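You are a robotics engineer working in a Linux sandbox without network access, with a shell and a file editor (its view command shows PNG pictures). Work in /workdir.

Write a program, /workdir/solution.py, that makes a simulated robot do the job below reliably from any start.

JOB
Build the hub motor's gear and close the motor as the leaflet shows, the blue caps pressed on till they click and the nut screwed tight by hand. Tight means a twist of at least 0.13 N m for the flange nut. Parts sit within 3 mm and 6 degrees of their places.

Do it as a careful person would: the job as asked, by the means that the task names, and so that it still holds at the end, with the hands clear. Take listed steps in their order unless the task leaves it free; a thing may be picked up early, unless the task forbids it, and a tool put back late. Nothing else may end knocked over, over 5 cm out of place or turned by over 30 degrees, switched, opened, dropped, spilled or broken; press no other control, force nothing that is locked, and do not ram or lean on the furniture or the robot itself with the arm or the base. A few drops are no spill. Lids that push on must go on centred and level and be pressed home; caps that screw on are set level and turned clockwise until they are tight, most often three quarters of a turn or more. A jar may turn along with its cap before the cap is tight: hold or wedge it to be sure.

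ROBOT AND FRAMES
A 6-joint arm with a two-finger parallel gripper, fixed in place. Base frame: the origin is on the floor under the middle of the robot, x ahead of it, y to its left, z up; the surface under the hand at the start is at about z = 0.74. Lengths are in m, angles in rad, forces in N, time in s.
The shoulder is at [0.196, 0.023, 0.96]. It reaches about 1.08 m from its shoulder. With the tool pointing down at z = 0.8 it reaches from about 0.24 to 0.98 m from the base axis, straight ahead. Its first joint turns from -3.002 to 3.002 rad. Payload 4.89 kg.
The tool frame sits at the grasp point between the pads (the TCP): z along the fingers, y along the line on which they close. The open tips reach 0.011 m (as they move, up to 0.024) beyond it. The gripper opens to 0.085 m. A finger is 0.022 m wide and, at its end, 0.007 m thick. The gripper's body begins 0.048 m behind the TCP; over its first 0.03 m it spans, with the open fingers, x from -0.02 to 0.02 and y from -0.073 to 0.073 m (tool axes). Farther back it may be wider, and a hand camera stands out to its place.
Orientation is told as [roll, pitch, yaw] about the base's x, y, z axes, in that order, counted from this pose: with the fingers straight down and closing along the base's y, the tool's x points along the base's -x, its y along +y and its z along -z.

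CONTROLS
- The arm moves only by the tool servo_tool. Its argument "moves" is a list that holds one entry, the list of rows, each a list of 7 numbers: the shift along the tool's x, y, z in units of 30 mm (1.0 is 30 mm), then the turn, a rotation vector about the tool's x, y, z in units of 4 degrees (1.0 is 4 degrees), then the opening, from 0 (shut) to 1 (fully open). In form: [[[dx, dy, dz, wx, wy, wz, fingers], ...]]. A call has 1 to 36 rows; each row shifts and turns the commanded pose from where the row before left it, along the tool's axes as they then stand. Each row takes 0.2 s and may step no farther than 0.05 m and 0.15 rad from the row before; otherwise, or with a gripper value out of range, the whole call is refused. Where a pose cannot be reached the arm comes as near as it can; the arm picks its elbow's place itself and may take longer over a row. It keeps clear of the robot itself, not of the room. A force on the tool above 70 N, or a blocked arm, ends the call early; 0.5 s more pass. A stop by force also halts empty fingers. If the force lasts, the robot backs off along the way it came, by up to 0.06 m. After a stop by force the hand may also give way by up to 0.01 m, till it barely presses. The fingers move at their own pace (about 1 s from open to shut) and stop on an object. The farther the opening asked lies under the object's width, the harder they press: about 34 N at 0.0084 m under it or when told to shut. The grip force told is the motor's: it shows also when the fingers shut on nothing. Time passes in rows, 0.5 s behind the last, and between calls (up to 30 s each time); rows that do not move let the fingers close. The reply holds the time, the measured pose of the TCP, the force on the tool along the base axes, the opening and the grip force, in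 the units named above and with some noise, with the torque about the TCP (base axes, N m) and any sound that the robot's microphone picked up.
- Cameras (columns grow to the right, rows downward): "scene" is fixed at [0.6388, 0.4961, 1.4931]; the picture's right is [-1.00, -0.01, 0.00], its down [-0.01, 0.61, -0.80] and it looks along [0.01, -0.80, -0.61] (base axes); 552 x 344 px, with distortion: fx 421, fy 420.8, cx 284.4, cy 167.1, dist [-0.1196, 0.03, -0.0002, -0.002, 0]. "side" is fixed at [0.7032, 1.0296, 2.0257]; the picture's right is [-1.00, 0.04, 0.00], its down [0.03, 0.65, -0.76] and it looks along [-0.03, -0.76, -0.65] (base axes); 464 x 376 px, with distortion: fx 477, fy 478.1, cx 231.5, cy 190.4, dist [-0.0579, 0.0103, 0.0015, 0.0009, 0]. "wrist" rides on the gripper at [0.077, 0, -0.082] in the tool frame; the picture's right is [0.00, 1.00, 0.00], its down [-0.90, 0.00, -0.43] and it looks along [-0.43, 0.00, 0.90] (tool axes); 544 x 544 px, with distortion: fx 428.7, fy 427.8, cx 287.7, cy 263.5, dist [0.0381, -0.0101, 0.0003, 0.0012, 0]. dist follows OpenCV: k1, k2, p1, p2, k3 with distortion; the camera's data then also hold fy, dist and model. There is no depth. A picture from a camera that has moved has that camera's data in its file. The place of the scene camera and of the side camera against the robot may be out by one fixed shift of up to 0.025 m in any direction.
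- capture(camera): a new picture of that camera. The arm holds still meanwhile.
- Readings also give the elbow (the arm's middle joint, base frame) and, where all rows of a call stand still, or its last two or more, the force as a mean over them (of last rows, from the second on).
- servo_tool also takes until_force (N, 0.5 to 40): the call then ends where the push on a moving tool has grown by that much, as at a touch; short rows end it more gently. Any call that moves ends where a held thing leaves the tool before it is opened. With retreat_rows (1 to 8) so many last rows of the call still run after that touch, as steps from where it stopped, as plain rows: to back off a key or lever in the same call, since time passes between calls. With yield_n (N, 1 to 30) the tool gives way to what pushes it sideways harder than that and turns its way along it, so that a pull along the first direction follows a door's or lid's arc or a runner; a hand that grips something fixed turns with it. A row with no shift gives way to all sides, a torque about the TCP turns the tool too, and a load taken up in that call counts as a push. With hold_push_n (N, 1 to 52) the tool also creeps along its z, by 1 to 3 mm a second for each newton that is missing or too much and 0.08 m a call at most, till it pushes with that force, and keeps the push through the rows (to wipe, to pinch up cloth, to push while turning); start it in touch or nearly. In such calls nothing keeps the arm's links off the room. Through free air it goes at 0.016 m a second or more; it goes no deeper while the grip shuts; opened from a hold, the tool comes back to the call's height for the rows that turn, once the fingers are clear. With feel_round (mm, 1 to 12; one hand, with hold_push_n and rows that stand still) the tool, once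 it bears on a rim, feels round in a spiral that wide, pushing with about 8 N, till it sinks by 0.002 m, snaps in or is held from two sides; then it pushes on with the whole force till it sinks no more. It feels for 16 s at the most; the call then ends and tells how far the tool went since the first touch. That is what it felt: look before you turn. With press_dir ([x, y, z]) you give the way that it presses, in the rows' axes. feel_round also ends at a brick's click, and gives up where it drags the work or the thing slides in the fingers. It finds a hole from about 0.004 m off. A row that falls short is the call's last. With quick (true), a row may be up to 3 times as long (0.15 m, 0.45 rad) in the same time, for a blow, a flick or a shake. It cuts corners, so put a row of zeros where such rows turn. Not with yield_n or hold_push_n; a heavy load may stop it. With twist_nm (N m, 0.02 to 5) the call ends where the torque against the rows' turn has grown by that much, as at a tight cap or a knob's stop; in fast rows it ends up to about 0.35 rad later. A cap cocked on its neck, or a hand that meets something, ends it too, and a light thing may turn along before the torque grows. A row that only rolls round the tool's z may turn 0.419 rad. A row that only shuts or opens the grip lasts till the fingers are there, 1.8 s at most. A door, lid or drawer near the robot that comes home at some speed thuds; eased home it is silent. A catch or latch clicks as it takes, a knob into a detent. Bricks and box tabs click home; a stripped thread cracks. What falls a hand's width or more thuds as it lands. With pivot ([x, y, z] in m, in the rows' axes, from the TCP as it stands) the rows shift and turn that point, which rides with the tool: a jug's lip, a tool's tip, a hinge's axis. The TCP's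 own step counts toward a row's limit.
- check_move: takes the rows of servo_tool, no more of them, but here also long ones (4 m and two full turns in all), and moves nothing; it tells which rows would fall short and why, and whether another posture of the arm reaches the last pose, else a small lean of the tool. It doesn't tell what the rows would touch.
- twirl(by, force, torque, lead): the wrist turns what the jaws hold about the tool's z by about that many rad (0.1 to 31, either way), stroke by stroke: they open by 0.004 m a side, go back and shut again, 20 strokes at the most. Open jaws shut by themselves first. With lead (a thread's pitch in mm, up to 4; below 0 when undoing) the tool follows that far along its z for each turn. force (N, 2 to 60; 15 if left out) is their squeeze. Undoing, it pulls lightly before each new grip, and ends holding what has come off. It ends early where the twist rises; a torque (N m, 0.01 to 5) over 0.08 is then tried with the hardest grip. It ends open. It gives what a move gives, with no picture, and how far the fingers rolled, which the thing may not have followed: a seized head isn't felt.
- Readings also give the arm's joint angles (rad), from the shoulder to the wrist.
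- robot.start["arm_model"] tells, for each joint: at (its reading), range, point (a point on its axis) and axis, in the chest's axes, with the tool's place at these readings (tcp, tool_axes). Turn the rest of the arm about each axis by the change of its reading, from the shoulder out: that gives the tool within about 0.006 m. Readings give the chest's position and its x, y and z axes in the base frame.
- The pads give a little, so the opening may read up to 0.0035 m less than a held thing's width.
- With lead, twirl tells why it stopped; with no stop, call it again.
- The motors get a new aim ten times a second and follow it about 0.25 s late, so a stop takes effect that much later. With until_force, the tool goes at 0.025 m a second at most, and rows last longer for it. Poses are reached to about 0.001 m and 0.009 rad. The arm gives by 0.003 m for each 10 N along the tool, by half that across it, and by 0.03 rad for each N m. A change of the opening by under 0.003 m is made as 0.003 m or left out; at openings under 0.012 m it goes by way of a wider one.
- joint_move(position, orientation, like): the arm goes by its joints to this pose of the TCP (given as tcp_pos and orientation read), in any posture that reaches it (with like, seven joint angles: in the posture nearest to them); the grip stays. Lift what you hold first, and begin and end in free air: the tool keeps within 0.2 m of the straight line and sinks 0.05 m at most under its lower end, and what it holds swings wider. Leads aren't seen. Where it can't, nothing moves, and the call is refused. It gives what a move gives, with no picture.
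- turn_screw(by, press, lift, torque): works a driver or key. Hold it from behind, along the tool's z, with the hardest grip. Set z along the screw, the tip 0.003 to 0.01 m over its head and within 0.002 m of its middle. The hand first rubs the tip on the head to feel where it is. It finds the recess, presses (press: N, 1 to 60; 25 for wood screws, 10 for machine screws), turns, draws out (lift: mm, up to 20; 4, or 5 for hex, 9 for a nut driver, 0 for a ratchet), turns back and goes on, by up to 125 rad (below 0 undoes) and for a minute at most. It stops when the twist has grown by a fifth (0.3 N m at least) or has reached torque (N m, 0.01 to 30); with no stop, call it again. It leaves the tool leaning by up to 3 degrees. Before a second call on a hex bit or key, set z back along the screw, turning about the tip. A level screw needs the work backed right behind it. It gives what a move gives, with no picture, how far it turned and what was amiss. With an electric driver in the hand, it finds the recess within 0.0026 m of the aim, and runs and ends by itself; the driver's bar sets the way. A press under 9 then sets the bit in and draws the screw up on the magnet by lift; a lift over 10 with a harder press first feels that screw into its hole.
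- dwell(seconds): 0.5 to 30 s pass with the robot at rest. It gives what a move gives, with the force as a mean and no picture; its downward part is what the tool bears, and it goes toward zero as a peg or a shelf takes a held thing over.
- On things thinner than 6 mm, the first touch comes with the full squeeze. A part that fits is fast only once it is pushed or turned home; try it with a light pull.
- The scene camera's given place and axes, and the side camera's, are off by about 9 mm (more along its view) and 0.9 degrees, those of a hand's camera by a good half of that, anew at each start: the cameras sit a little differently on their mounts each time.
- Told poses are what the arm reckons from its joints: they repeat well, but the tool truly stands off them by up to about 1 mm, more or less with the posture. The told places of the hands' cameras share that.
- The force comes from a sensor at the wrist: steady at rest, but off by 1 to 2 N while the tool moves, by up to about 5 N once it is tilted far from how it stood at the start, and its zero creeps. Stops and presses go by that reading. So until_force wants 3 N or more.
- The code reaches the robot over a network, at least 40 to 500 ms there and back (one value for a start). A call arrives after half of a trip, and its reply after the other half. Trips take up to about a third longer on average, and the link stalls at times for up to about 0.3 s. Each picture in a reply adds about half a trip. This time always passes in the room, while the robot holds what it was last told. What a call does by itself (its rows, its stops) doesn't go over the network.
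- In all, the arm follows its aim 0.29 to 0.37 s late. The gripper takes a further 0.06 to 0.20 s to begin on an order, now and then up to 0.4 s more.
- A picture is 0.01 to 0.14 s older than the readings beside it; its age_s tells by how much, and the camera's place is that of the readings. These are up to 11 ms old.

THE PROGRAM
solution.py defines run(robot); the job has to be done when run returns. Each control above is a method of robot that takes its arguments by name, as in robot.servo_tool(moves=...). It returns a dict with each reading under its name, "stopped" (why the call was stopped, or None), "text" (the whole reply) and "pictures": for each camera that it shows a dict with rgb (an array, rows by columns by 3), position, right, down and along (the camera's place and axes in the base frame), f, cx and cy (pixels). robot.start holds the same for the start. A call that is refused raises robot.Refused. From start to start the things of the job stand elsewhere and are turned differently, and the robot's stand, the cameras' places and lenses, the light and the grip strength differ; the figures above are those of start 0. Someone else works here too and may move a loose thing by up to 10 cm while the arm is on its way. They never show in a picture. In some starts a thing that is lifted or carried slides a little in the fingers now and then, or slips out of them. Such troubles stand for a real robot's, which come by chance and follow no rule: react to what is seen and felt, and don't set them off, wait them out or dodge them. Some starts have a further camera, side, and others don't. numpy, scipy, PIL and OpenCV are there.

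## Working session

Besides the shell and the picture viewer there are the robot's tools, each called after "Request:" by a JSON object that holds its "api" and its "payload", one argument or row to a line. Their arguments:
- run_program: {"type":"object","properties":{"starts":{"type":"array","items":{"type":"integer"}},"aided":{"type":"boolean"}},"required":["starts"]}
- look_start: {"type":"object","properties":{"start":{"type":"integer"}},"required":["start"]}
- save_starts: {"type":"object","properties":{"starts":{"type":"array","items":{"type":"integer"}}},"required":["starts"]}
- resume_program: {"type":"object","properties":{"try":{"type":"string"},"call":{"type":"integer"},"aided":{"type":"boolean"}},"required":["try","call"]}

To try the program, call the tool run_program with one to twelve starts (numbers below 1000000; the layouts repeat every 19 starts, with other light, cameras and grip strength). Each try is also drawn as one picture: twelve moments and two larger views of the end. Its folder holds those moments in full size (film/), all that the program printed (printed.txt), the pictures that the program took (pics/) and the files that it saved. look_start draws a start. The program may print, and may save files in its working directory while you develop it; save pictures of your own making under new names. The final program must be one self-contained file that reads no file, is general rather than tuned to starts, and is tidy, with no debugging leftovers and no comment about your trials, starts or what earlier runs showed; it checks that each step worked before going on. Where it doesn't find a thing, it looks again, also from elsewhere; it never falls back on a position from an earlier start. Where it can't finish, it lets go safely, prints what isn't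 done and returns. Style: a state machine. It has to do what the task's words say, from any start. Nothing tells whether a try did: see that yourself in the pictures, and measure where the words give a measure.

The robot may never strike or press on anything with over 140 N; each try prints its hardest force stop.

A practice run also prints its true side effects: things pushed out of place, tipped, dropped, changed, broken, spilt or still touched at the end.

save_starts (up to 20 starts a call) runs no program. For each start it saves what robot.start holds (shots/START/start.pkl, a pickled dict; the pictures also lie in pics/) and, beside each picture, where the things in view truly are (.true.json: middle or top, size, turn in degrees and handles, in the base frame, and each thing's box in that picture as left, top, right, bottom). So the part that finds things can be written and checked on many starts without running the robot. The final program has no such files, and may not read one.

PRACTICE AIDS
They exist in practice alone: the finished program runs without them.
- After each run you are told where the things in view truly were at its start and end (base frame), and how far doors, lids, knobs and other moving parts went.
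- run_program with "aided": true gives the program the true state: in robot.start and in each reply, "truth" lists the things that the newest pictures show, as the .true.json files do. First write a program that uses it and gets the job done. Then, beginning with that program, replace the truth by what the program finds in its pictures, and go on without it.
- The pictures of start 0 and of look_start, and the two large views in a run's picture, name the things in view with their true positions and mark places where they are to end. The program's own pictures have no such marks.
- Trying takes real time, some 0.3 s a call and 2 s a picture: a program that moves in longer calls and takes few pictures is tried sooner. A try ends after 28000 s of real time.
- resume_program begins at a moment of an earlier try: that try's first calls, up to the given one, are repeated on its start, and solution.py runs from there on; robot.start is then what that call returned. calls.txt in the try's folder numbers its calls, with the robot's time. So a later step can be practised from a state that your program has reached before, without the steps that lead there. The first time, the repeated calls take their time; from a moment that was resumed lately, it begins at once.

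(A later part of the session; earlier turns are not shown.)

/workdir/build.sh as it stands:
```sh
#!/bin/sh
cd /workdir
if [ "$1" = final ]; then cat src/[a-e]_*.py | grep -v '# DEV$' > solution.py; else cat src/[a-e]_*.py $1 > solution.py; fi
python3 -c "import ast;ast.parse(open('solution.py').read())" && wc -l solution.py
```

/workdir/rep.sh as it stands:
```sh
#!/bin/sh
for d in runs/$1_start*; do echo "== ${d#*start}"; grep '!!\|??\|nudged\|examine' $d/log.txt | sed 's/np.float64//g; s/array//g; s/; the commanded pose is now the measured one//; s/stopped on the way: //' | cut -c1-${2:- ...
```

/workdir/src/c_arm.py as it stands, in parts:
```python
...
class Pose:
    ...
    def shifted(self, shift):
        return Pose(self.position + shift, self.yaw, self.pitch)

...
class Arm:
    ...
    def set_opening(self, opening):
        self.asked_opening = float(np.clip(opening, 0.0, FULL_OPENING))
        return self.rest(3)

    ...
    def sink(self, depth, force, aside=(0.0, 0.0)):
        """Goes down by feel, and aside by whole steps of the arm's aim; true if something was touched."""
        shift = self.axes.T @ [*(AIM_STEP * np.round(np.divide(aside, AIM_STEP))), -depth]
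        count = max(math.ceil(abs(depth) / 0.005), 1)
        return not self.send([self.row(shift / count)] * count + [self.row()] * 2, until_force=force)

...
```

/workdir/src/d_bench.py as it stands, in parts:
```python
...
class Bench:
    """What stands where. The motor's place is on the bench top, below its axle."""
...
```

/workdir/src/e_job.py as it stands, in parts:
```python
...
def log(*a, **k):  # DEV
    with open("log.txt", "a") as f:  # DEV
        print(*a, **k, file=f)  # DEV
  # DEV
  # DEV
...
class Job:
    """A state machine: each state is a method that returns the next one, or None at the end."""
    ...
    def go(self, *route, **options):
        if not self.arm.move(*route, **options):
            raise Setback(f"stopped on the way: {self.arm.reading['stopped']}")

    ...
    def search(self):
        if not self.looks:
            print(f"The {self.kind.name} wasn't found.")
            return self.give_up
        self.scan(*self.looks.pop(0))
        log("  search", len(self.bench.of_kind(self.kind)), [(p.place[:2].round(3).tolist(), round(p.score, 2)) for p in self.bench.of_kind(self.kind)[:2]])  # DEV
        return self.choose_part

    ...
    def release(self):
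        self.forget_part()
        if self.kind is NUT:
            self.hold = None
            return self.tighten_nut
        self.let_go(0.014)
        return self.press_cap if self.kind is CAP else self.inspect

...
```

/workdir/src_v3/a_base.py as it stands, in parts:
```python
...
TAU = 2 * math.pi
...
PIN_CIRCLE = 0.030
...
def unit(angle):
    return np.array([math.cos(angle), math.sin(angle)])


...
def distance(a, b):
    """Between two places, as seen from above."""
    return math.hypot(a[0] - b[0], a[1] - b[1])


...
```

Request:
{"api": "run_program", "payload": {
  "starts": [91,92,94,95,96,97,100,65,73,76]
}}

```text
start 91: the program ran to its end; ended at 850 s after 393 calls; force stops 0; side effects: none; picture: runs/031_start91/film.png
truly, at the start (base frame, m): planet carrier middle [0.792, -0.074, 0.754], turned 137.0 degrees; sun gear middle [0.636, -0.1, 0.751], turned -132.0 degrees; planet gear middle [0.7, 0.004, 0.746], turned -146.0 degrees; planet gear middle [0.653, 0.058, 0.746], turned -145.0 degrees; planet gear middle [0.802, 0.065, 0.746], turned -150.0 degrees; ring gear middle [0.509, -0.394, 0.746], turned -136.0 degrees; motor cover middle [0.339, -0.331, 0.763], turned 145.0 degrees; axle spacer middle [0.477, -0.264, 0.746], turned 29.0 degrees; pin cap middle [0.4, -0.076, 0.745], turned -79.0 degrees; pin cap middle [0.529, -0.05, 0.745], turned 32.0 degrees; pin cap middle [0.671, 0.154, 0.745], turned -176.0 degrees; flange nut middle [0.385, -0.138, 0.747], turned -97.0 degrees; hub motor leaflet middle [0.679, -0.502, 0.873], turned -130.0 degrees
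truly, at the end (base frame, m): planet carrier middle [0.537, -0.193, 0.82], turned 105.0 degrees; sun gear middle [0.545, -0.191, 0.826], turned -48.0 degrees; planet gear middle [0.567, -0.212, 0.821], turned 170.0 degrees; planet gear middle [0.552, -0.162, 0.821], turned 102.0 degrees; planet gear middle [0.516, -0.199, 0.821], turned -142.0 degrees; ring gear middle [0.545, -0.191, 0.822], turned -171.0 degrees; motor cover middle [0.544, -0.191, 0.838], turned 176.0 degrees; axle spacer middle [0.545, -0.191, 0.866], turned -53.0 degrees; pin cap middle [0.553, -0.162, 0.833], turned -169.0 degrees; pin cap middle [0.566, -0.212, 0.833], turned 34.0 degrees; pin cap middle [0.516, -0.199, 0.834], turned -177.0 degrees; flange nut middle [0.545, -0.191, 0.879], turned -72.0 degrees; hub motor leaflet middle [0.679, -0.502, 0.873], turned -130.0 degrees
planet carrier: stopped on the way: stopped in row 7: the held thing left the tool; the commanded pose is now the measured one
ring gear: it lies off centre
axle spacer: it slid in the fingers
The gear is built and the motor is closed.

start 92: the program ran to its end; ended at 1204 s after 537 calls; force stops 0; side effects: none; picture: runs/031_start92/film.png
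truly, at the start (base frame, m): planet carrier middle [0.856, 0.049, 0.754], turned -48.0 degrees; sun gear middle [0.814, -0.25, 0.751], turned -89.0 degrees; planet gear middle [0.846, -0.106, 0.746], turned 113.0 degrees; planet gear middle [0.91, -0.069, 0.746], turned 154.0 degrees; planet gear middle [0.949, -0.145, 0.746], turned 72.0 degrees; ring gear middle [0.632, -0.556, 0.746], turned -103.0 degrees; motor cover middle [0.453, -0.477, 0.763], turned -57.0 degrees; axle spacer middle [0.711, -0.208, 0.746], turned 151.0 degrees; pin cap middle [0.698, -0.127, 0.745], turned -98.0 degrees; pin cap middle [0.811, -0.136, 0.745], turned -50.0 degrees; pin cap middle [0.83, -0.025, 0.745], turned -4.0 degrees; flange nut middle [0.513, -0.282, 0.747], turned 38.0 degrees
truly, at the end (base frame, m): planet carrier middle [0.692, -0.339, 0.82], turned -135.0 degrees; sun gear middle [0.686, -0.333, 0.826], turned -101.0 degrees; planet gear middle [0.707, -0.354, 0.821], turned 57.0 degrees; planet gear middle [0.658, -0.341, 0.821], turned -40.0 degrees; planet gear middle [0.694, -0.304, 0.821], turned -22.0 degrees; ring gear middle [0.686, -0.333, 0.822], turned -82.0 degrees; motor cover middle [0.686, -0.333, 0.838], turned -32.0 degrees; axle spacer middle [0.686, -0.333, 0.866], turned -101.0 degrees; pin cap middle [0.707, -0.354, 0.833], turned -135.0 degrees; pin cap middle [0.694, -0.304, 0.833], turned 21.0 degrees; flange nut middle [0.686, -0.332, 0.879], turned 24.0 degrees; hub motor leaflet middle [0.916, -0.592, 0.873], turned -127.0 degrees
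planet gear 1: stopped on the way: stopped in row 8: the held thing left the tool; the commanded pose is now the measured one
planet gear 2: it slid in the fingers
planet gear 3: stopped on the way: stopped in row 11: the held thing left the tool; the commanded pose is now the measured one
pin cap 2: stopped on the way: stopped in row 5: the held thing left the tool; the commanded pose is now the measured one
pin cap 2: it had tipped over and was turned
ring gear: stopped on the way: stopped in row 6: the held thing left the tool; the commanded pose is now the measured one
ring gear: it stuck 0.0043 m above its place
The gear is built and the motor is closed.

start 94: the program ran to its end; ended at 1086 s after 512 calls; force stops 0; side effects: none; picture: runs/031_start94/film.png
truly, at the start (base frame, m): planet carrier middle [0.769, -0.267, 0.754], turned -65.0 degrees; sun gear middle [0.635, -0.165, 0.751], turned 140.0 degrees; planet gear middle [0.651, 0.045, 0.746], turned -171.0 degrees; planet gear middle [0.774, 0.091, 0.746], turned 45.0 degrees; planet gear middle [0.926, -0.296, 0.746], turned -109.0 degrees; ring gear middle [0.531, -0.469, 0.746], turned 103.0 degrees; motor cover middle [0.337, -0.647, 0.763], turned -177.0 degrees; axle spacer middle [0.367, -0.371, 0.746], turned 44.0 degrees; pin cap middle [0.496, -0.093, 0.745], turned -59.0 degrees; pin cap middle [0.643, -0.04, 0.745], turned 104.0 degrees; pin cap middle [0.604, 0.011, 0.745], turned -98.0 degrees; flange nut middle [0.309, -0.297, 0.747], turned -26.0 degrees
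truly, at the end (base frame, m): planet carrier middle [0.586, -0.302, 0.82], turned -135.0 degrees; sun gear middle [0.58, -0.297, 0.826], turned -115.0 degrees; planet gear middle [0.588, -0.268, 0.821], turned 83.0 degrees; planet gear middle [0.552, -0.304, 0.821], turned 96.0 degrees; planet gear middle [0.602, -0.317, 0.821], turned -95.0 degrees; ring gear middle [0.58, -0.297, 0.822], turned 132.0 degrees; motor cover middle [0.579, -0.297, 0.838], turned -140.0 degrees; axle spacer middle [0.58, -0.297, 0.866], turned 67.0 degrees; pin cap middle [0.602, -0.318, 0.833], turned -89.0 degrees; pin cap middle [0.588, -0.267, 0.833], turned 7.0 degrees; pin cap middle [0.551, -0.304, 0.833], turned -82.0 degrees; flange nut middle [0.58, -0.297, 0.879], turned -2.0 degrees; hub motor leaflet middle [0.784, -0.528, 0.873], turned -136.0 degrees
planet carrier: stopped on the way: stopped in row 5: the held thing left the tool; the commanded pose is now the measured one
sun gear: stopped on the way: stopped in row 6: the held thing left the tool; the commanded pose is now the measured one
planet gear 1: stopped on the way: stopped in row 9: the held thing left the tool; the commanded pose is now the measured one
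planet gear 2: it slid in the fingers
planet gear 2: it isn't where it was seen
planet gear 3: stopped on the way: stopped in row 12: the held thing left the tool; the commanded pose is now the measured one
ring gear: it lies off centre
The gear is built and the motor is closed.

start 95: the program ran to its end; ended at 880 s after 387 calls; force stops 0; side effects: none; picture: runs/031_start95/film.png
truly, at the start (base frame, m): planet carrier middle [0.827, -0.263, 0.754], turned -133.0 degrees; sun gear middle [0.778, -0.195, 0.751], turned -133.0 degrees; planet gear middle [0.918, -0.158, 0.746], turned -8.0 degrees; planet gear middle [0.837, -0.106, 0.746], turned 93.0 degrees; planet gear middle [0.979, -0.183, 0.746], turned -134.0 degrees; ring gear middle [0.53, -0.396, 0.746], turned -105.0 degrees; motor cover middle [0.452, -0.586, 0.763], turned 96.0 degrees; axle spacer middle [0.536, -0.203, 0.746], turned -176.0 degrees; pin cap middle [0.74, -0.049, 0.745], turned 153.0 degrees; pin cap middle [0.625, -0.114, 0.745], turned -104.0 degrees; pin cap middle [0.756, -0.148, 0.745], turned 61.0 degrees; flange nut middle [0.583, -0.296, 0.747], turned -107.0 degrees
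truly, at the end (base frame, m): planet carrier middle [0.692, -0.338, 0.82], turned -135.0 degrees; sun gear middle [0.686, -0.332, 0.826], turned -146.0 degrees; planet gear middle [0.694, -0.303, 0.821], turned -106.0 degrees; planet gear middle [0.707, -0.353, 0.821], turned 70.0 degrees; planet gear middle [0.658, -0.34, 0.821], turned -82.0 degrees; ring gear middle [0.686, -0.333, 0.822], turned -81.0 degrees; motor cover middle [0.686, -0.333, 0.838], turned 127.0 degrees; axle spacer middle [0.686, -0.333, 0.866], turned 178.0 degrees; pin cap middle [0.657, -0.34, 0.833], turned 177.0 degrees; pin cap middle [0.694, -0.303, 0.833], turned 167.0 degrees; pin cap middle [0.708, -0.353, 0.833], turned 32.0 degrees; flange nut middle [0.686, -0.332, 0.879], turned -88.0 degrees; hub motor leaflet middle [0.843, -0.514, 0.873], turned -138.0 degrees
ring gear: it lies off centre
The gear is built and the motor is closed.

start 96: the program ran to its end; ended at 894 s after 406 calls; force stops 0; side effects: none; picture: runs/031_start96/film.png
truly, at the start (base frame, m): planet carrier middle [0.808, -0.214, 0.754], turned -35.0 degrees; sun gear middle [0.732, -0.276, 0.751], turned 104.0 degrees; planet gear middle [0.668, 0.061, 0.746], turned 153.0 degrees; planet gear middle [0.746, 0.066, 0.746], turned -34.0 degrees; planet gear middle [0.809, -0.03, 0.746], turned 118.0 degrees; ring gear middle [0.456, -0.419, 0.746], turned -21.0 degrees; motor cover middle [0.381, -0.643, 0.763], turned 6.0 degrees; axle spacer middle [0.369, -0.272, 0.746], turned 20.0 degrees; pin cap middle [0.591, -0.112, 0.745], turned -177.0 degrees; pin cap middle [0.571, -0.036, 0.745], turned 160.0 degrees; pin cap middle [0.771, 0.021, 0.745], turned -36.0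 degrees; flange nut middle [0.486, -0.188, 0.747], turned 46.0 degrees
truly, at the end (base frame, m): planet carrier middle [0.582, -0.289, 0.82], turned -15.0 degrees; sun gear middle [0.58, -0.297, 0.826], turned 104.0 degrees; planet gear middle [0.587, -0.269, 0.821], turned 41.0 degrees; planet gear middle [0.551, -0.305, 0.821], turned -10.0 degrees; planet gear middle [0.6, -0.318, 0.821], turned 90.0 degrees; ring gear middle [0.579, -0.297, 0.822], turned 7.0 degrees; motor cover middle [0.58, -0.297, 0.838], turned 44.0 degrees; axle spacer middle [0.58, -0.297, 0.866], turned 36.0 degrees; pin cap middle [0.601, -0.318, 0.833], turned 154.0 degrees; pin cap middle [0.587, -0.268, 0.833], turned 63.0 degrees; flange nut middle [0.58, -0.297, 0.879], turned 27.0 degrees; hub motor leaflet middle [0.829, -0.513, 0.873], turned -128.0 degrees
planet gear 2: stopped on the way: stopped in row 10: the held thing left the tool; the commanded pose is now the measured one
ring gear: it lies off centre
motor cover: stopped on the way: stopped in row 7: the held thing left the tool; the commanded pose is now the measured one
The gear is built and the motor is closed.

start 97: the program ran to its end; ended at 896 s after 432 calls; force stops 0; side effects: none; picture: runs/031_start97/film.png
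truly, at the start (base frame, m): planet carrier middle [0.646, -0.177, 0.754], turned -40.0 degrees; sun gear middle [0.552, -0.116, 0.751], turned -115.0 degrees; planet gear middle [0.531, -0.004, 0.746], turned 41.0 degrees; planet gear middle [0.766, 0.022, 0.746], turned -135.0 degrees; planet gear middle [0.77, -0.119, 0.746], turned -144.0 degrees; ring gear middle [0.442, -0.375, 0.746], turned -68.0 degrees; motor cover middle [0.292, -0.533, 0.763], turned 16.0 degrees; axle spacer middle [0.469, -0.184, 0.746], turned 149.0 degrees; pin cap middle [0.433, -0.125, 0.745], turned 32.0 degrees; pin cap middle [0.594, -0.02, 0.745], turned -129.0 degrees; pin cap middle [0.619, 0.019, 0.745], turned 43.0 degrees; flange nut middle [0.236, -0.337, 0.747], turned 58.0 degrees
truly, at the end (base frame, m): planet carrier middle [0.55, -0.267, 0.82], turned -135.0 degrees; sun gear middle [0.545, -0.262, 0.826], turned -67.0 degrees; planet gear middle [0.552, -0.233, 0.821], turned -64.0 degrees; planet gear middle [0.516, -0.269, 0.821], turned -119.0 degrees; planet gear middle [0.566, -0.283, 0.821], turned 180.0 degrees; ring gear middle [0.544, -0.262, 0.822], turned -32.0 degrees; motor cover middle [0.545, -0.262, 0.838], turned 55.0 degrees; axle spacer middle [0.544, -0.261, 0.866], turned 152.0 degrees; pin cap middle [0.566, -0.283, 0.833], turned -1.0 degrees; pin cap middle [0.552, -0.233, 0.833], turned 126.0 degrees; pin cap middle [0.516, -0.27, 0.833], turned 28.0 degrees; flange nut middle [0.545, -0.261, 0.879], turned 89.0 degrees; hub motor leaflet middle [0.694, -0.507, 0.873], turned -139.0 degrees
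pin cap 1: the fingers closed to 0.0000 m
pin cap 3: it slid in the fingers
axle spacer: it slid in the fingers
The gear is built and the motor is closed.

start 100: the program ran to its end; ended at 1045 s after 487 calls; force stops 0; side effects: none; picture: runs/031_start100/film.png
truly, at the start (base frame, m): planet carrier middle [0.846, -0.201, 0.754], turned 101.0 degrees; sun gear middle [0.622, -0.106, 0.751], turned 161.0 degrees; planet gear middle [0.729, -0.143, 0.746], turned 154.0 degrees; planet gear middle [0.716, 0.036, 0.746], turned -77.0 degrees; planet gear middle [0.871, 0.052, 0.746], turned -52.0 degrees; ring gear middle [0.4, -0.333, 0.746], turned -38.0 degrees; motor cover middle [0.355, -0.526, 0.763], turned 136.0 degrees; axle spacer middle [0.483, -0.133, 0.746], turned -52.0 degrees; pin cap middle [0.545, -0.129, 0.745], turned 154.0 degrees; pin cap middle [0.556, 0.041, 0.745], turned -174.0 degrees; pin cap middle [0.744, 0.091, 0.745], turned 120.0 degrees; flange nut middle [0.238, -0.376, 0.747], turned -174.0 degrees; hub motor leaflet middle [0.711, -0.497, 0.873], turned -140.0 degrees
truly, at the end (base frame, m): planet carrier middle [0.572, -0.229, 0.82], turned 105.0 degrees; sun gear middle [0.58, -0.226, 0.826], turned -102.0 degrees; planet gear middle [0.601, -0.247, 0.821], turned 92.0 degrees; planet gear middle [0.587, -0.197, 0.821], turned 145.0 degrees; planet gear middle [0.551, -0.234, 0.821], turned 129.0 degrees; ring gear middle [0.58, -0.226, 0.822], turned 0.0 degrees; motor cover middle [0.58, -0.226, 0.838], turned 172.0 degrees; axle spacer middle [0.58, -0.226, 0.866], turned -49.0 degrees; pin cap middle [0.551, -0.234, 0.833], turned 178.0 degrees; pin cap middle [0.601, -0.248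, 0.833], turned 134.0 degrees; pin cap middle [0.587, -0.197, 0.833], turned 7.0 degrees; flange nut middle [0.58, -0.226, 0.879], turned -154.0 degrees; hub motor leaflet middle [0.711, -0.497, 0.873], turned -140.0 degrees
planet gear 1: it slid in the fingers
planet gear 2: stopped on the way: stopped in row 9: the held thing left the tool; the commanded pose is now the measured one
planet gear 3: it slid in the fingers
planet gear 3: it stuck 0.0043 m above its place
planet gear 3: stopped on the way: stopped in row 8: the held thing left the tool; the commanded pose is now the measured one
axle spacer: it slid in the fingers
The gear is built and the motor is closed.

start 65: the program ran to its end; ended at 858 s after 376 calls; force stops 0; side effects: none; picture: runs/031_start65/film.png
truly, at the start (base frame, m): planet carrier middle [0.881, -0.191, 0.754], turned -32.0 degrees; sun gear middle [0.718, -0.105, 0.751], turned 70.0 degrees; planet gear middle [0.899, -0.044, 0.746], turned -152.0 degrees; planet gear middle [0.801, 0.079, 0.746], turned 59.0 degrees; planet gear middle [0.983, -0.16, 0.746], turned -153.0 degrees; ring gear middle [0.561, -0.492, 0.746], turned 52.0 degrees; motor cover middle [0.55, -0.181, 0.763], turned 107.0 degrees; axle spacer middle [0.367, -0.388, 0.746], turned -88.0 degrees; pin cap middle [0.746, -0.157, 0.745], turned 62.0 degrees; pin cap middle [0.857, -0.08, 0.745], turned -158.0 degrees; pin cap middle [0.781, -0.038, 0.745], turned -1.0 degrees; flange nut middle [0.485, -0.345, 0.747], turned -30.0 degrees
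truly, at the end (base frame, m): planet carrier middle [0.687, -0.254, 0.82], turned -15.0 degrees; sun gear middle [0.685, -0.262, 0.826], turned 55.0 degrees; planet gear middle [0.693, -0.233, 0.821], turned 102.0 degrees; planet gear middle [0.656, -0.269, 0.821], turned 67.0 degrees; planet gear middle [0.706, -0.283, 0.821], turned 167.0 degrees; ring gear middle [0.686, -0.261, 0.822], turned 16.0 degrees; motor cover middle [0.686, -0.262, 0.838], turned 106.0 degrees; axle spacer middle [0.685, -0.262, 0.866], turned -60.0 degrees; pin cap middle [0.707, -0.283, 0.833], turned 129.0 degrees; flange nut middle [0.686, -0.262, 0.879], turned -26.0 degrees; hub motor leaflet middle [0.864, -0.502, 0.873], turned -127.0 degrees
pin cap 3: it slid in the fingers
The gear is built and the motor is closed.

start 73: the program ran to its end; ended at 1031 s after 490 calls; force stops 0; side effects: none; picture: runs/031_start73/film.png
truly, at the start (base frame, m): planet carrier middle [0.856, 0.05, 0.754], turned -48.0 degrees; sun gear middle [0.814, -0.249, 0.751], turned -89.0 degrees; planet gear middle [0.847, -0.106, 0.746], turned 114.0 degrees; planet gear middle [0.91, -0.068, 0.746], turned 154.0 degrees; planet gear middle [0.949, -0.144, 0.746], turned 72.0 degrees; ring gear middle [0.633, -0.556, 0.746], turned -103.0 degrees; motor cover middle [0.453, -0.477, 0.763], turned -57.0 degrees; axle spacer middle [0.711, -0.208, 0.746], turned 151.0 degrees; pin cap middle [0.698, -0.126, 0.745], turned -98.0 degrees; pin cap middle [0.811, -0.136, 0.745], turned -50.0 degrees; pin cap middle [0.83, -0.025, 0.745], turned -4.0 degrees; flange nut middle [0.513, -0.282, 0.747], turned 38.0 degrees
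truly, at the end (base frame, m): planet carrier middle [0.692, -0.338, 0.82], turned -135.0 degrees; sun gear middle [0.686, -0.332, 0.826], turned -104.0 degrees; planet gear middle [0.707, -0.353, 0.821], turned 79.0 degrees; planet gear middle [0.658, -0.339, 0.821], turned 176.0 degrees; planet gear middle [0.694, -0.303, 0.821], turned -61.0 degrees; ring gear middle [0.686, -0.333, 0.822], turned -76.0 degrees; motor cover middle [0.685, -0.332, 0.838], turned -33.0 degrees; axle spacer middle [0.686, -0.333, 0.866], turned -115.0 degrees; pin cap middle [0.708, -0.353, 0.833], turned -149.0 degrees; pin cap middle [0.694, -0.303, 0.833], turned -147.0 degrees; pin cap middle [0.658, -0.339, 0.833], turned -25.0 degrees; flange nut middle [0.686, -0.332, 0.879], turned 22.0 degrees; hub motor leaflet middle [0.916, -0.591, 0.873], turned -127.0 degrees
planet gear 2: stopped on the way: stopped in row 13: the held thing left the tool; the commanded pose is now the measured one
planet gear 3: stopped on the way: stopped in row 5: the held thing left the tool; the commanded pose is now the measured one
pin cap 1: it stuck 0.0020 m above its place
pin cap 3: it stuck 0.0022 m above its place
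ring gear: it lies off centre
axle spacer: it slid in the fingers
The gear is built and the motor is closed.

start 76: the program ran to its end; ended at 914 s after 393 calls; force stops 0; side effects: none; picture: runs/031_start76/film.png
truly, at the start (base frame, m): planet carrier middle [0.828, -0.262, 0.754], turned -133.0 degrees; sun gear middle [0.778, -0.194, 0.751], turned -133.0 degrees; planet gear middle [0.918, -0.157, 0.746], turned -8.0 degrees; planet gear middle [0.837, -0.106, 0.746], turned 93.0 degrees; planet gear middle [0.979, -0.183, 0.746], turned -134.0 degrees; ring gear middle [0.53, -0.396, 0.746], turned -105.0 degrees; motor cover middle [0.453, -0.585, 0.763], turned 96.0 degrees; axle spacer middle [0.536, -0.203, 0.746], turned -176.0 degrees; pin cap middle [0.74, -0.049, 0.745], turned 153.0 degrees; pin cap middle [0.625, -0.114, 0.745], turned -104.0 degrees; pin cap middle [0.756, -0.147, 0.745], turned 61.0 degrees; flange nut middle [0.583, -0.296, 0.747], turned -107.0 degrees
truly, at the end (base frame, m): planet carrier middle [0.691, -0.338, 0.82], turned -135.0 degrees; sun gear middle [0.686, -0.332, 0.826], turned -147.0 degrees; planet gear middle [0.693, -0.303, 0.821], turned -107.0 degrees; planet gear middle [0.707, -0.353, 0.821], turned 56.0 degrees; planet gear middle [0.657, -0.34, 0.821], turned -102.0 degrees; ring gear middle [0.687, -0.333, 0.822], turned -76.0 degrees; motor cover middle [0.686, -0.332, 0.838], turned 127.0 degrees; axle spacer middle [0.686, -0.333, 0.866], turned -179.0 degrees; pin cap middle [0.657, -0.34, 0.833], turned 176.0 degrees; pin cap middle [0.693, -0.303, 0.833], turned 173.0 degrees; pin cap middle [0.707, -0.353, 0.833], turned 33.0 degrees; flange nut middle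 [0.686, -0.332, 0.879], turned -88.0 degrees; hub motor leaflet middle [0.843, -0.514, 0.873], turned -137.0 degrees
axle spacer: it isn't where it was seen
The gear is built and the motor is closed.
```

```bash
cd /workdir && rm -rf src_v4 && cp -r src src_v4; for d in runs/031_start*; do echo "${d#*start}: $(grep -o 'touch.*' $d/log.txt | sed 's/touch //; s/ press//; s/\[.*, / F/; s/\]//' | tr '\n' '|') $(grep 'twirl' $d/log.txt | cut -c1-90 | tr '\n' ' ') $(grep 'nut proud' $d/log.txt)"; done; grep -h -B2 'stuck' runs/031_start*/log.txt | sed 's/np.float64//g' | cut -c1-260; grep -h '!!' runs/031_start*/log.txt | grep 'left the' | sed 's/np.float64//g; s/stopped on the way.*measured one//' | cut -c1-70
```

```text
100: 1.2 True -0.1  F3.9|1.3 True -0.4  F4.7|1.4 True -0.1  F5.2|   twirl None [ 0.5794 -0.2252  0.9069] [0.1, 0.03, -0.01] False 0.0293   twirl None [ 0.58   -0.2255  0.9029] [0.03, 0.06, -0.03] False 0.0293   twirl the twist at the wrist rose to the torque asked for [ 0.5798 -0.2255  0.9024] [0.0    nut proud 0.3
65: 1.3 True -0.5  F36.4|0.0 True -0.1  F2.6|1.0 True -0.6  F38.3|   twirl None [ 0.6866 -0.2615  0.9069] [-0.05, 0.01, 0.01] False 0.0328   twirl None [ 0.6862 -0.2613  0.9028] [0.0, 0.01, 0.02] False 0.0328   twirl the twist at the wrist rose to the torque asked for [ 0.6866 -0.2617  0.9023] [0.0    nut proud 0.5
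73: 1.2 True -0.7  F36.1|1.1 True -0.5  F37.4|1.3 True -0.8  F37.2|   twirl None [ 0.6861 -0.3319  0.9058] [-0.05, -0.04, -0.01] False 0.0325   twirl None [ 0.6861 -0.3319  0.9018] [-0.02, 0.1, -0.02] False 0.0296   twirl the twist at the wrist rose to the torque asked for [ 0.6862 -0.3321  0.9014] [-0.    nut proud 0.6
76: 1.0 True -0.9  F36.8|1.0 True -0.9  F39.7|0.7 True -1.0  F37.8|   twirl None [ 0.6859 -0.3323  0.907 ] [-0.01, 0.18, 0.02] False 0.0328   twirl None [ 0.6854 -0.3323  0.9019] [0.12, 0.09, 0.03] False 0.0328   twirl the twist at the wrist rose to the torque asked for [ 0.6862 -0.3324  0.9011] [0.0    nut proud 0.3
91: 1.4 True -0.0  F5.1|1.2 True 0.2  F3.7|1.2 True 1.1  F5.8|   twirl None [ 0.5449 -0.1904  0.908 ] [0.01, -0.05, -0.02] False 0.032   twirl None [ 0.5447 -0.19    0.9045] [-0.02, 0.05, -0.02] False 0.0291   twirl the twist at the wrist rose to the torque asked for [ 0.5447 -0.1905  0.9037] [-0.    nut proud 0.6
92: 0.7 True -1.0  F36.1|0.9 True -1.0  F36.4|0.9 True -0.7  F38.0|   twirl None [ 0.6862 -0.3316  0.9069] [0.05, -0.02, -0.01] False 0.0324   twirl None [ 0.6861 -0.3313  0.9023] [0.09, -0.08, -0.01] False 0.0331   twirl the twist at the wrist rose to the torque asked for [ 0.6864 -0.3315  0.9017] [0.1    nut proud 0.0
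94: 1.1 True 0.1  F4.0|1.1 True -0.1  F4.3|1.2 True 0.1  F4.7|   twirl None [ 0.5801 -0.2967  0.9087] [0.04, 0.01, -0.03] False 0.0293   twirl None [ 0.58   -0.2966  0.9052] [0.06, 0.02, -0.02] False 0.0293   twirl the twist at the wrist rose to the torque asked for [ 0.5803 -0.2968  0.9046] [0.0    nut proud 0.6
95: 1.0 True -0.8  F34.9|1.1 True -0.8  F36.4|1.0 True -0.7  F36.9|   twirl None [ 0.6861 -0.3321  0.9068] [0.05, 0.0, -0.01] False 0.0328   twirl None [ 0.6864 -0.3322  0.902 ] [0.07, 0.05, 0.0] False 0.0328   twirl the twist at the wrist rose to the torque asked for [ 0.6858 -0.3315  0.9013] [0.0    nut proud 0.2
96: 0.8 True -0.6  F4.2|0.7 True -0.5  F5.6|0.9 True -0.6  F4.8|   twirl None [ 0.5799 -0.2966  0.9083] [-0.13, 0.09, -0.01] False 0.0328   twirl None [ 0.5794 -0.2966  0.9057] [-0.13, 0.08, -0.01] False 0.0328   twirl the twist at the wrist rose to the torque asked for [ 0.5798 -0.2964  0.9055] [-0.    nut proud -0.1
97: 1.3 True -0.1  F3.9|-0.2 True -0.1  F3.3|0.8 True -0.2  F4.4|   twirl None [ 0.5454 -0.2614  0.9101] [0.0, 0.01, 0.02] False 0.0337   twirl None [ 0.5447 -0.2613  0.9061] [-0.03, 0.02, 0.03] False 0.0326   twirl the twist at the wrist rose to the torque asked for [ 0.5447 -0.2615  0.9058] [0.0    nut proud 0.6
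  grip [-0.  -0.  25.9] [0.3 0.4 0. ] 0.92 0.0339
  above [ 0.1  0.1 -0. ] 0.86 -0.0 0.0339
  entry [-1.3   0.36] short [-0.09  0.34  4.3 ] [0.1, 0.0, 1.1] felt False stopped  !! planet gear 3: it stuck 0.0043 m above its place at 420.0 insert (0.032, (0.105)) [ 0.549 -0.234  0.844]
--
  grip [ 0.6 -0.  27.5] [ 0.5 -1.  -0. ] 0.88 0.0148
  above [ 0.7 -0.4  0. ] 0.52 0.0 0.0148
  entry [-0.33 -0.6 ] short [-0.4  -0.57  7.51] [1.3, 0.6, 0.4] felt False stopped  short [-0.09 -0.21  2.01] [0.8, 0.5, 3.4] felt False stopped  !! pin cap 1: it stuck 0.0020 m above its place at 450.5 insert (0.028, (0.118)) [ 0.706 -0.352  0.858]
--
  grip [-0.8 -0.  27.6] [ 0.6 -1.3 -0. ] 0.68 0.0148
  above [ 0.8 -0.5 -0. ] 0.54 -0.0 0.0148
  entry [-0.69  0.87] short [-0.52  0.58  2.19] [0.4, 0.6, 1.2] felt False stopped  !! pin cap 3: it stuck 0.0022 m above its place at 601.4 insert (0.032, (0.119)) [ 0.655 -0.34   0.858]
--
  grip [-2.3 51.4 30. ] [0.  0.8 0. ] 0.77 0.0091
  above [-3.1 -2.9 -1.2] 0.58 0.0 0.0091
  entry [35.56 -0.18] short [ 1.36 -0.66  4.05] [0.6, -0.1, -1.7] felt False  !! ring gear: it stuck 0.0043 m above its place at 869.3 insert (0.054, (0.107)) [ 0.679 -0.385  0.846]
!! planet gear 2:  at 250.9 carry (0.16, (0.055)) [ 0.65  -0.08   0.79
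!! planet gear 3:  at 430.0 set_down (0.161, (0.061)) [ 0.679 -0.097  
!! planet gear 2:  at 223.6 carry (0.101, (0.137)) [ 0.758 -0.262  0.8
!! planet gear 3:  at 345.3 carry (0.217, (0.06)) [ 0.822 -0.163  0.8 
!! planet carrier:  at 85.4 lift (0.303, (0.057)) [ 0.824 -0.074  0.79
!! planet gear 1:  at 179.8 carry (0.107, (0.128)) [ 0.762 -0.256  0.8
!! planet gear 3:  at 402.1 carry (0.076, (0.155)) [ 0.725 -0.266  0.8
!! pin cap 2:  at 558.6 carry (0.177, (0.062)) [ 0.779 -0.18   0.802]
!! ring gear:  at 808.4 lift (0.278, (0.059)) [ 0.602 -0.596  0.798]
!! planet carrier:  at 98.9 carry (0.158, (0.138)) [ 0.736 -0.275  0.8
!! sun gear:  at 179.6 carry (0.064, (0.169)) [ 0.604 -0.239  0.908]
!! planet gear 1:  at 286.8 set_down (0.264, (0.063)) [ 0.826 -0.202  
!! planet gear 3:  at 529.7 carry (0.117, (0.115)) [ 0.617 -0.186  0.8
!! planet gear 2:  at 206.8 carry (0.205, (0.062)) [ 0.629 -0.098  0.8
!! motor cover:  at 606.5 lift (0.399, (0.084)) [ 0.38  -0.643  0.824]
```

```bash
cd /workdir && grep -A6 '^pin cap' runs/031_start91/log.txt | cut -c1-300; grep -h 'felt True' runs/0*/log.txt | wc -l;  grep -h -A1 'felt True' runs/0*/log.txt | cut -c1-250 | head -20; grep -h 'touch' runs/0*/log.txt | grep press | awk '{print $2-$5, $2, $4, $5, $NF}' | sort -n | head -20 | tr '\n' ';'
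```

```text
pin cap 1 hover [ 0.4 -0.6  0. ] 0.84 room 0.012 True -0.65 0.0
  grip [-0.5 -0.  28.1] [ 1.3 -0.6 -0. ] 0.94 0.0147
  above [ 0.3 -0.4  0. ] 0.64 0.0 0.0147
  entry [-0.57  0.36] short [ 0.18 -0.13  4.3 ] [0.1, -0.8, 0.7] felt False stopped  short [ 0.82 -0.25  0.2 ] [0.7, 0.7, 1.8] 
  touch 1.4 press True -0.0 [-2.0, 0.6, 5.1]
  seated [-0.9  -1.18] 0.89 0.78
pin cap 2 hover [ 0.2 -0.1  0. ] 0.84 room 0.025 True -0.26 0.0
  grip [-0.4 -0.  27.3] [ 0.9 -0.9  0. ] 0.85 0.0147
  above [-0.4 -0.8 -0. ] 0.67 0.0 0.0147
  entry [0.01 0.68] short [0.19 0.15 3.9 ] [0.2, 0.3, 0.2] felt False stopped  short [ 2.18 -0.76  0.01] [0.1, 0.2, 2.0] 
  touch 1.2 press True 0.2 [-1.5, 1.2, 3.7]
  seated [0.69 0.42] 0.89 0.78
pin cap 3 hover [ 0.9 -0.2  0. ] 0.85 room 0.163 True 0.27 0.0
  grip [-0.1 -0.  27.4] [ 0.5 -1.  -0. ] 0.91 0.0147
  above [-0.2  0.1  0. ] 0.73 -0.0 0.0147
  entry [-1.07  0.67] short [-0.91  0.34  3.79] [0.4, -0.9, 0.9] felt False stopped  short [-0.76  0.24 -1.9 ] [-0.8, 0.7, 8.1] 
  touch 1.2 press True 1.1 [-3.1, 1.2, 5.8]
  seated [0.35 0.  ] 0.9 0.78
ring gear hover [-0.4 -0.3  0. ] 0.9 room 0.021 True -0.65 0.35
11
  entry [-0.56 -0.49] short [-0.36  0.72  3.8 ] [0.6, -1.0, -3.4] felt True stopped  short [0.98 1.58 0.02] [-0.2, -0.4, 0.2] 
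  touch -0.1 press True -0.1 [-2.3, 0.9, 3.5]
--
  entry [0.35 0.09] short [-0.36 -0.1   4.4 ] [-0.5, -0.4, 0.0] felt True stopped  short [-0.02 -0.18 -1.2 ] [-1.6, 0.9, 6.5] 
  touch -0.6 press True -0.4 [-2.1, 0.2, 4.8]
--
  entry [-0.16 -0.5 ] short [-0.21  0.11  3.8 ] [-0.2, 0.4, 0.5] felt True stopped  short [ 0.01  0.14 -1.1 ] [-0.8, 0.9, 6.5] 
  touch 0.3 press True 0.3 [-2.2, 1.4, 4.9]
--
  entry [-0.38  0.64] short [0.04 0.54 4.19] [-0.9, 0.5, 1.4] felt True stopped  short [ 0.41  0.73 -1.11] [-1.3, 1.8, 8.0] 
  touch -0.2 press True -0.3 [-2.7, 0.8, 5.2]
--
  entry [-0.17 -0.32] short [-0.29  0.67  2.3 ] [0.3, 0.0, -3.2] felt True stopped  short [-0.79  0.22 -1.3 ] [-0.6, 1.3, 7.4] 
  touch -0.2 press True 0.0 [-1.0, 1.2, 5.0]
--
  entry [1.2 0.6] short [ 0.91 -0.13  2.9 ] [0.8, 0.2, -2.6] felt True stopped  short [ 0.5  -0.33 -1.11] [-0.6, 0.7, 7.2] 
  touch -0.1 press True -0.1 [-1.4, 1.0, 4.2]
--
  entry [0.98 0.03] short [-0.3   0.87  2.02] [-0.7, -0.8, -3.3] felt True stopped  short [-0.36  0.57 -1.19] [-0.5, 0.8, 7.1] 
  touch -0.3 press True -0.2 [-2.0, -0.3, 4.2]
-0.2 -0.2 True 0.0 5.0];-0.2 -0.6 True -0.4 4.8];-0.1 -0.2 True -0.1 3.3];-0.1 -0.3 True -0.2 3.9];-0.1 -0.3 True -0.2 4.2];0 -0.1 True -0.1 3.5];0 -0.1 True -0.1 4.2];0 0.3 True 0.3 4.9];0.1 -0.1 True -0.2 3.7];0.1 -0.2 True -0.3 5.2];0.1 -0.3 True -0.4 3.8];0.1 0.0 True -0.1 2.6];0.1 1.2 True 1.1 5.8];0.2 0.2 True -0.0 3.9];0.6 -0.1 True -0.7 40.1];0.8 -0.1 True -0.9 38.4];1 0.8 True -0.2 3.2];1 0.8 True -0.2 4.4];1 0.8 True -0.2 5.7];1 1.1 True 0.1 4.0];
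```

```bash
cd /workdir && grep -n 'ring gear: it lies' runs/031_start91/log.txt | cut -c1-80; python3 - <<'E'
calls=[l.split() for l in open('runs/031_start91/calls.txt')]
for x,y in zip(calls,calls[1:]):
    if 470<float(y[1])<580: print(y[0],y[1],round(float(y[1])-float(x[1]),1),y[3][:3],end=' | ')
E
```

```text
56:!! ring gear: it lies off centre at 513.7 inspect (0.053, np.float64(0.225)) 
260 470.9 1.6 ser | 261 472.5 1.6 ser | 262 475.2 2.7 ser | 263 475.3 0.1 cap | 264 475.5 0.2 che | 265 477.8 2.3 ser | 266 480.4 2.6 ser | 267 480.5 0.1 cap | 268 481.9 1.4 ser | 269 483.3 1.4 ser | 270 486.0 2.7 ser | 271 487.6 1.6 ser | 272 489.4 1.8 ser | 273 489.4 0.0 cap | 274 491.6 2.2 ser | 275 494.9 3.3 ser | 276 494.9 0.0 cap | 277 499.0 4.1 ser | 278 500.3 1.3 ser | 279 501.7 1.4 ser | 280 503.9 2.2 ser | 281 505.7 1.8 ser | 282 507.0 1.3 ser | 283 509.2 2.2 ser | 284 510.6 1.4 ser | 285 513.7 3.1 ser | 286 513.8 0.1 cap | 287 516.0 2.2 ser | 288 519.4 3.4 ser | 289 521.5 2.1 ser | 290 524.3 2.8 ser | 291 525.8 1.5 ser | 292 527.4 1.6 ser | 293 529.6 2.2 ser | 294 530.9 1.3 ser | 295 534.3 3.4 ser | 296 534.4 0.1 cap | 297 534.5 0.1 che | 298 537.5 3.0 ser | 299 539.9 2.4 ser | 300 539.9 0.0 cap | 301 541.4 1.5 ser | 302 542.7 1.3 ser | 303 546.7 4.0 ser | 304 548.2 1.5 ser | 305 550.2 2.0 ser | 306 550.3 0.1 cap | 307 552.5 2.2 ser | 308 556.1 3.6 ser | 309 556.2 0.1 cap | 310 558.4 2.2 ser | 311 559.8 1.4 ser | 312 561.1 1.3 ser | 313 565.5 4.4 ser | 314 567.2 1.7 ser | 315 568.6 1.4 ser | 316 570.1 1.5 ser | 317 571.5 1.4 ser | 318 573.1 1.6 ser | 319 573.1 0.0 cap | 320 573.9 0.8 che | 321 577.5 3.6 ser | 
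```

```bash
cd /workdir && cp solution.py sol_031.py; python3 - <<'E'
calls=[l.split() for l in open('runs/031_start91/calls.txt')]
for x,y in zip(calls,calls[1:]):
    if 415<float(y[1])<476: print(y[0],y[1],round(float(y[1])-float(x[1]),1),y[3][:3],end=' | ')
E
```

```text
228 415.8 1.7 ser | 229 417.4 1.6 ser | 230 418.9 1.5 ser | 231 420.5 1.6 ser | 232 424.4 3.9 ser | 233 424.5 0.1 cap | 234 424.6 0.1 che | 235 428.0 3.4 ser | 236 430.6 2.6 ser | 237 430.6 0.0 cap | 238 432.1 1.5 ser | 239 433.4 1.3 ser | 240 436.0 2.6 ser | 241 437.3 1.3 ser | 242 439.3 2.0 ser | 243 439.4 0.1 cap | 244 441.6 2.2 ser | 245 445.8 4.2 ser | 246 445.9 0.1 cap | 247 450.3 4.4 ser | 248 451.6 1.3 ser | 249 453.0 1.4 ser | 250 454.3 1.3 ser | 251 456.9 2.6 ser | 252 458.3 1.4 ser | 253 460.2 1.9 ser | 254 461.6 1.4 ser | 255 463.4 1.8 ser | 256 464.7 1.3 ser | 257 466.1 1.4 ser | 258 467.8 1.7 ser | 259 469.3 1.5 ser | 260 470.9 1.6 ser | 261 472.5 1.6 ser | 262 475.2 2.7 ser | 263 475.3 0.1 cap | 264 475.5 0.2 che | 
```

```bash
cd /workdir && cat > solution.py <<'E'
def brief(r):
    t = r["text"].split("\n")
    print([l for l in t if not l.startswith(("chest", "elbow", "joint", "orient", "ft_", "grip_f", "clock"))])


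def run(robot):
    brief(robot.start)
    if robot.start["gripper_width"] < 0.001:
        still = [0, 0, 0, 0, 0, 0, 0]
        brief(robot.servo_tool(moves=[[still] * 15], hold_push_n=52))
        brief(robot.servo_tool(moves=[[[0, 0, -0.3, 0, 0, 0, 0]] + [still] * 2]))
        brief(robot.servo_tool(moves=[[[0, 0, 0.15, 0, 0, 0, 0]] * 4 + [still] * 2], until_force=6))
E
```

```text
(no output)
```

Request:
{"api": "resume_program", "payload": {
  "try": "031_start91",
  "call": 258,
  "aided": true
}}

```text
start 91: the program ran to its end; ended at 474 s after 3 calls; force stops 0; side effects: hm clip3 is still touched; picture: runs/032_start91/film.png
truly, at the start (base frame, m): planet carrier middle [0.792, -0.074, 0.754], turned 137.0 degrees; sun gear middle [0.636, -0.1, 0.751], turned -132.0 degrees; planet gear middle [0.7, 0.004, 0.746], turned -146.0 degrees; planet gear middle [0.653, 0.058, 0.746], turned -145.0 degrees; planet gear middle [0.802, 0.065, 0.746], turned -150.0 degrees; ring gear middle [0.509, -0.394, 0.746], turned -136.0 degrees; motor cover middle [0.339, -0.331, 0.763], turned 145.0 degrees; axle spacer middle [0.477, -0.264, 0.746], turned 29.0 degrees; pin cap middle [0.4, -0.076, 0.745], turned -79.0 degrees; pin cap middle [0.529, -0.05, 0.745], turned 32.0 degrees; pin cap middle [0.671, 0.154, 0.745], turned -176.0 degrees; flange nut middle [0.385, -0.138, 0.747], turned -97.0 degrees; hub motor leaflet middle [0.679, -0.502, 0.873], turned -130.0 degrees
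truly, at the end (base frame, m): planet carrier middle [0.537, -0.193, 0.82], turned 105.0 degrees; sun gear middle [0.545, -0.191, 0.826], turned -48.0 degrees; planet gear middle [0.567, -0.212, 0.821], turned 170.0 degrees; planet gear middle [0.553, -0.161, 0.821], turned 103.0 degrees; planet gear middle [0.516, -0.199, 0.821], turned -142.0 degrees; ring gear middle [0.509, -0.394, 0.746], turned -136.0 degrees; motor cover middle [0.339, -0.331, 0.763], turned 145.0 degrees; axle spacer middle [0.477, -0.264, 0.746], turned 29.0 degrees; pin cap middle [0.553, -0.162, 0.833], turned -169.0 degrees; pin cap middle [0.566, -0.212, 0.833], turned 34.0 degrees; pin cap middle [0.516, -0.199, 0.834], turned -177.0 degrees; flange nut middle [0.385, -0.138, 0.747], turned -97.0 degrees; hub motor leaflet middle [0.679, -0.502, 0.873], turned -130.0 degrees
['tcp_pos: [0.5158, -0.1994, 0.8632]', 'contact_force: [-3.1, 1.2, 5.8]', 'gripper_width: 0.0', "stopped in row 5: the force on the tool changed by as much as was asked; the commanded pose now lies on the row's line, as far along as the tool got"]
['tcp_pos: [0.516, -0.1994, 0.8629]', 'contact_force: [-12.4, 8.3, 51.5]', 'mean force: [-10.51, 7.13, 45.57]', 'gripper_width: 0.0']
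['tcp_pos: [0.516, -0.1994, 0.863]', 'contact_force: [-6.2, 4.2, 30.6]', 'mean force: [-6.09, 3.96, 29.29]', 'gripper_width: 0.0']
['tcp_pos: [0.5158, -0.1995, 0.8636]', 'contact_force: [-1.1, 0.1, 3.7]', 'gripper_width: 0.0', "stopped in row 3: the force on the tool changed by as much as was asked; the commanded pose now lies on the row's line, as far along as the tool got"]
```

Request:
{"api": "resume_program", "payload": {
  "try": "031_start91",
  "call": 252,
  "aided": true
}}

```text
start 91: the program ran to its end; ended at 458 s after 0 calls; force stops 0; side effects: hm clip3 is still touched; picture: runs/033_start91/film.png
truly, at the start (base frame, m): planet carrier middle [0.792, -0.074, 0.754], turned 137.0 degrees; sun gear middle [0.636, -0.1, 0.751], turned -132.0 degrees; planet gear middle [0.7, 0.004, 0.746], turned -146.0 degrees; planet gear middle [0.653, 0.058, 0.746], turned -145.0 degrees; planet gear middle [0.802, 0.065, 0.746], turned -150.0 degrees; ring gear middle [0.509, -0.394, 0.746], turned -136.0 degrees; motor cover middle [0.339, -0.331, 0.763], turned 145.0 degrees; axle spacer middle [0.477, -0.264, 0.746], turned 29.0 degrees; pin cap middle [0.4, -0.076, 0.745], turned -79.0 degrees; pin cap middle [0.529, -0.05, 0.745], turned 32.0 degrees; pin cap middle [0.671, 0.154, 0.745], turned -176.0 degrees; flange nut middle [0.385, -0.138, 0.747], turned -97.0 degrees; hub motor leaflet middle [0.679, -0.502, 0.873], turned -130.0 degrees
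truly, at the end (base frame, m): planet carrier middle [0.537, -0.192, 0.82], turned 105.0 degrees; sun gear middle [0.545, -0.19, 0.826], turned -48.0 degrees; planet gear middle [0.567, -0.212, 0.821], turned 170.0 degrees; planet gear middle [0.553, -0.161, 0.821], turned 103.0 degrees; planet gear middle [0.516, -0.198, 0.821], turned -142.0 degrees; ring gear middle [0.509, -0.394, 0.746], turned -136.0 degrees; motor cover middle [0.339, -0.331, 0.763], turned 145.0 degrees; axle spacer middle [0.477, -0.264, 0.746], turned 29.0 degrees; pin cap middle [0.553, -0.161, 0.833], turned -169.0 degrees; pin cap middle [0.566, -0.211, 0.833], turned 34.0 degrees; pin cap middle [0.516, -0.198, 0.834], turned -178.0 degrees; flange nut middle [0.385, -0.138, 0.747], turned -97.0 degrees; hub motor leaflet middle [0.679, -0.502, 0.873], turned -130.0 degrees
['tcp_pos: [0.5158, -0.1984, 0.854]', 'contact_force: [-0.8, 0.7, 8.1]', 'mean force: [-0.63, 0.34, 7.32]', 'gripper_width: 0.0147']
```

```bash
cd /workdir && head -2 runs/031_start91/log.txt; cat > dev_r3.py <<'E'


def brief(r):
    t = r["text"].split("\n")
    print([l[:90] for l in t if not l.startswith(("chest", "elbow", "joint", "orient", "ft_", "grip_f", "clock", "mean"))])


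def run(robot):
    start = dict(robot.start)
    start["pictures"] = robot.capture(camera="wrist")["pictures"]
    robot.start = start
    job = Job(robot)
    motor = np.array(MOTOR)
    job.bench = Bench(motor, -0.78, -0.78)
    job.pins = [motor[:2] + PIN_CIRCLE * unit(-0.78 + k * TAU / 3) for k in range(3)]
    job.pins[2] = min(job.pins, key=lambda p: distance(p, job.arm.position))
    job.done = 7
    arm, send = job.arm, job.arm.send

    def loud(rows, **o):
        ok = send(rows, **o)
        brief(arm.reading)
        return ok
    arm.send = loud
    held = arm.pose
    job.release()()
    arm.set_opening(0.023)
    job.go(held.shifted([0, 0, 0.001]), step=0.005)
    arm.set_opening(0.0)
    arm.sink(-0.004, 4)
    arm.set_opening(0.023)


E
python3 - <<'E'
import re
t=open('runs/031_start91/log.txt').read()
open('dev_r3.py','a').write("MOTOR = [%s]\n"%", ".join(re.search(r'motor \[(.*?)\]',t)[1].split()))
E
./build.sh dev_r3.py
```

```text
motor [ 0.5443 -0.191   0.7397] mount [ 0.0022  0.0042  0.0012  0.0089 -0.0029 -0.0026] 0.16 [-44.7 -44.7]
leaflet (array([ 0.74928458, -0.27505395]), array([ 0.47363607, -0.60821124]))
1619 solution.py
```

Request:
{"api": "resume_program", "payload": {
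  "try": "031_start91",
  "call": 252,
  "aided": true
}}

```text
start 91: the program ran to its end; ended at 478 s after 13 calls; force stops 0; side effects: none; picture: runs/034_start91/film.png
truly, at the start (base frame, m): planet carrier middle [0.792, -0.074, 0.754], turned 137.0 degrees; sun gear middle [0.636, -0.1, 0.751], turned -132.0 degrees; planet gear middle [0.7, 0.004, 0.746], turned -146.0 degrees; planet gear middle [0.653, 0.058, 0.746], turned -145.0 degrees; planet gear middle [0.802, 0.065, 0.746], turned -150.0 degrees; ring gear middle [0.509, -0.394, 0.746], turned -136.0 degrees; motor cover middle [0.339, -0.331, 0.763], turned 145.0 degrees; axle spacer middle [0.477, -0.264, 0.746], turned 29.0 degrees; pin cap middle [0.4, -0.076, 0.745], turned -79.0 degrees; pin cap middle [0.529, -0.05, 0.745], turned 32.0 degrees; pin cap middle [0.671, 0.154, 0.745], turned -176.0 degrees; flange nut middle [0.385, -0.138, 0.747], turned -97.0 degrees; hub motor leaflet middle [0.679, -0.502, 0.873], turned -130.0 degrees
truly, at the end (base frame, m): planet carrier middle [0.536, -0.193, 0.82], turned 106.0 degrees; sun gear middle [0.544, -0.191, 0.826], turned -48.0 degrees; planet gear middle [0.566, -0.212, 0.821], turned 171.0 degrees; planet gear middle [0.552, -0.162, 0.821], turned 103.0 degrees; planet gear middle [0.516, -0.199, 0.821], turned -141.0 degrees; ring gear middle [0.509, -0.394, 0.746], turned -136.0 degrees; motor cover middle [0.339, -0.331, 0.763], turned 145.0 degrees; axle spacer middle [0.477, -0.264, 0.746], turned 29.0 degrees; pin cap middle [0.552, -0.162, 0.833], turned -169.0 degrees; pin cap middle [0.566, -0.212, 0.833], turned 34.0 degrees; pin cap middle [0.516, -0.199, 0.834], turned -177.0 degrees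; flange nut middle [0.385, -0.138, 0.747], turned -97.0 degrees; hub motor leaflet middle [0.679, -0.502, 0.873], turned -130.0 degrees
['tcp_pos: [0.5158, -0.1984, 0.8542]', 'contact_force: [0.2, -0.4, 0.5]', 'gripper_width: 0.0227', 'heard: snap']
['tcp_pos: [0.5159, -0.1984, 0.8657]', 'contact_force: [-0.3, 0.1, 0.0]', 'gripper_width: 0.0227']
['tcp_pos: [0.5159, -0.1984, 0.8657]', 'contact_force: [-0.2, -0.1, 0.3]', 'gripper_width: 0.0']
['tcp_pos: [0.5159, -0.1988, 0.8705]', 'contact_force: [0.2, 0.0, -0.5]', 'gripper_width: 0.0']
['tcp_pos: [0.516, -0.1988, 0.8634]', 'contact_force: [0.4, -0.4, 1.8]', 'gripper_width: 0.0', 'stopped in row 4: the force on the tool changed by as much as was asked; the commanded pos']
['tcp_pos: [0.5162, -0.199, 0.8633]', 'contact_force: [-2.3, 1.1, 5.9]', 'gripper_width: 0.0', 'stopped in row 5: the force on the tool changed by as much as was asked; the commanded pos']
['tcp_pos: [0.5161, -0.199, 0.8732]', 'contact_force: [0.3, 0.1, 0.3]', 'gripper_width: 0.0']
['tcp_pos: [0.5161, -0.199, 0.8732]', 'contact_force: [0.3, 0.1, 0.3]', 'gripper_width: 0.0227']
['tcp_pos: [0.5155, -0.1987, 0.855]', 'contact_force: [0.1, 0.1, 0.2]', 'gripper_width: 0.0227']
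['tcp_pos: [0.5155, -0.1987, 0.855]', 'contact_force: [-0.2, 0.0, 0.1]', 'gripper_width: 0.0147']
['tcp_pos: [0.5157, -0.1986, 0.8579]', 'contact_force: [0.9, 0.5, -2.7]', 'gripper_width: 0.0147']
['tcp_pos: [0.5157, -0.1985, 0.8589]', 'contact_force: [-0.4, 0.1, 0.5]', 'gripper_width: 0.0227']
```

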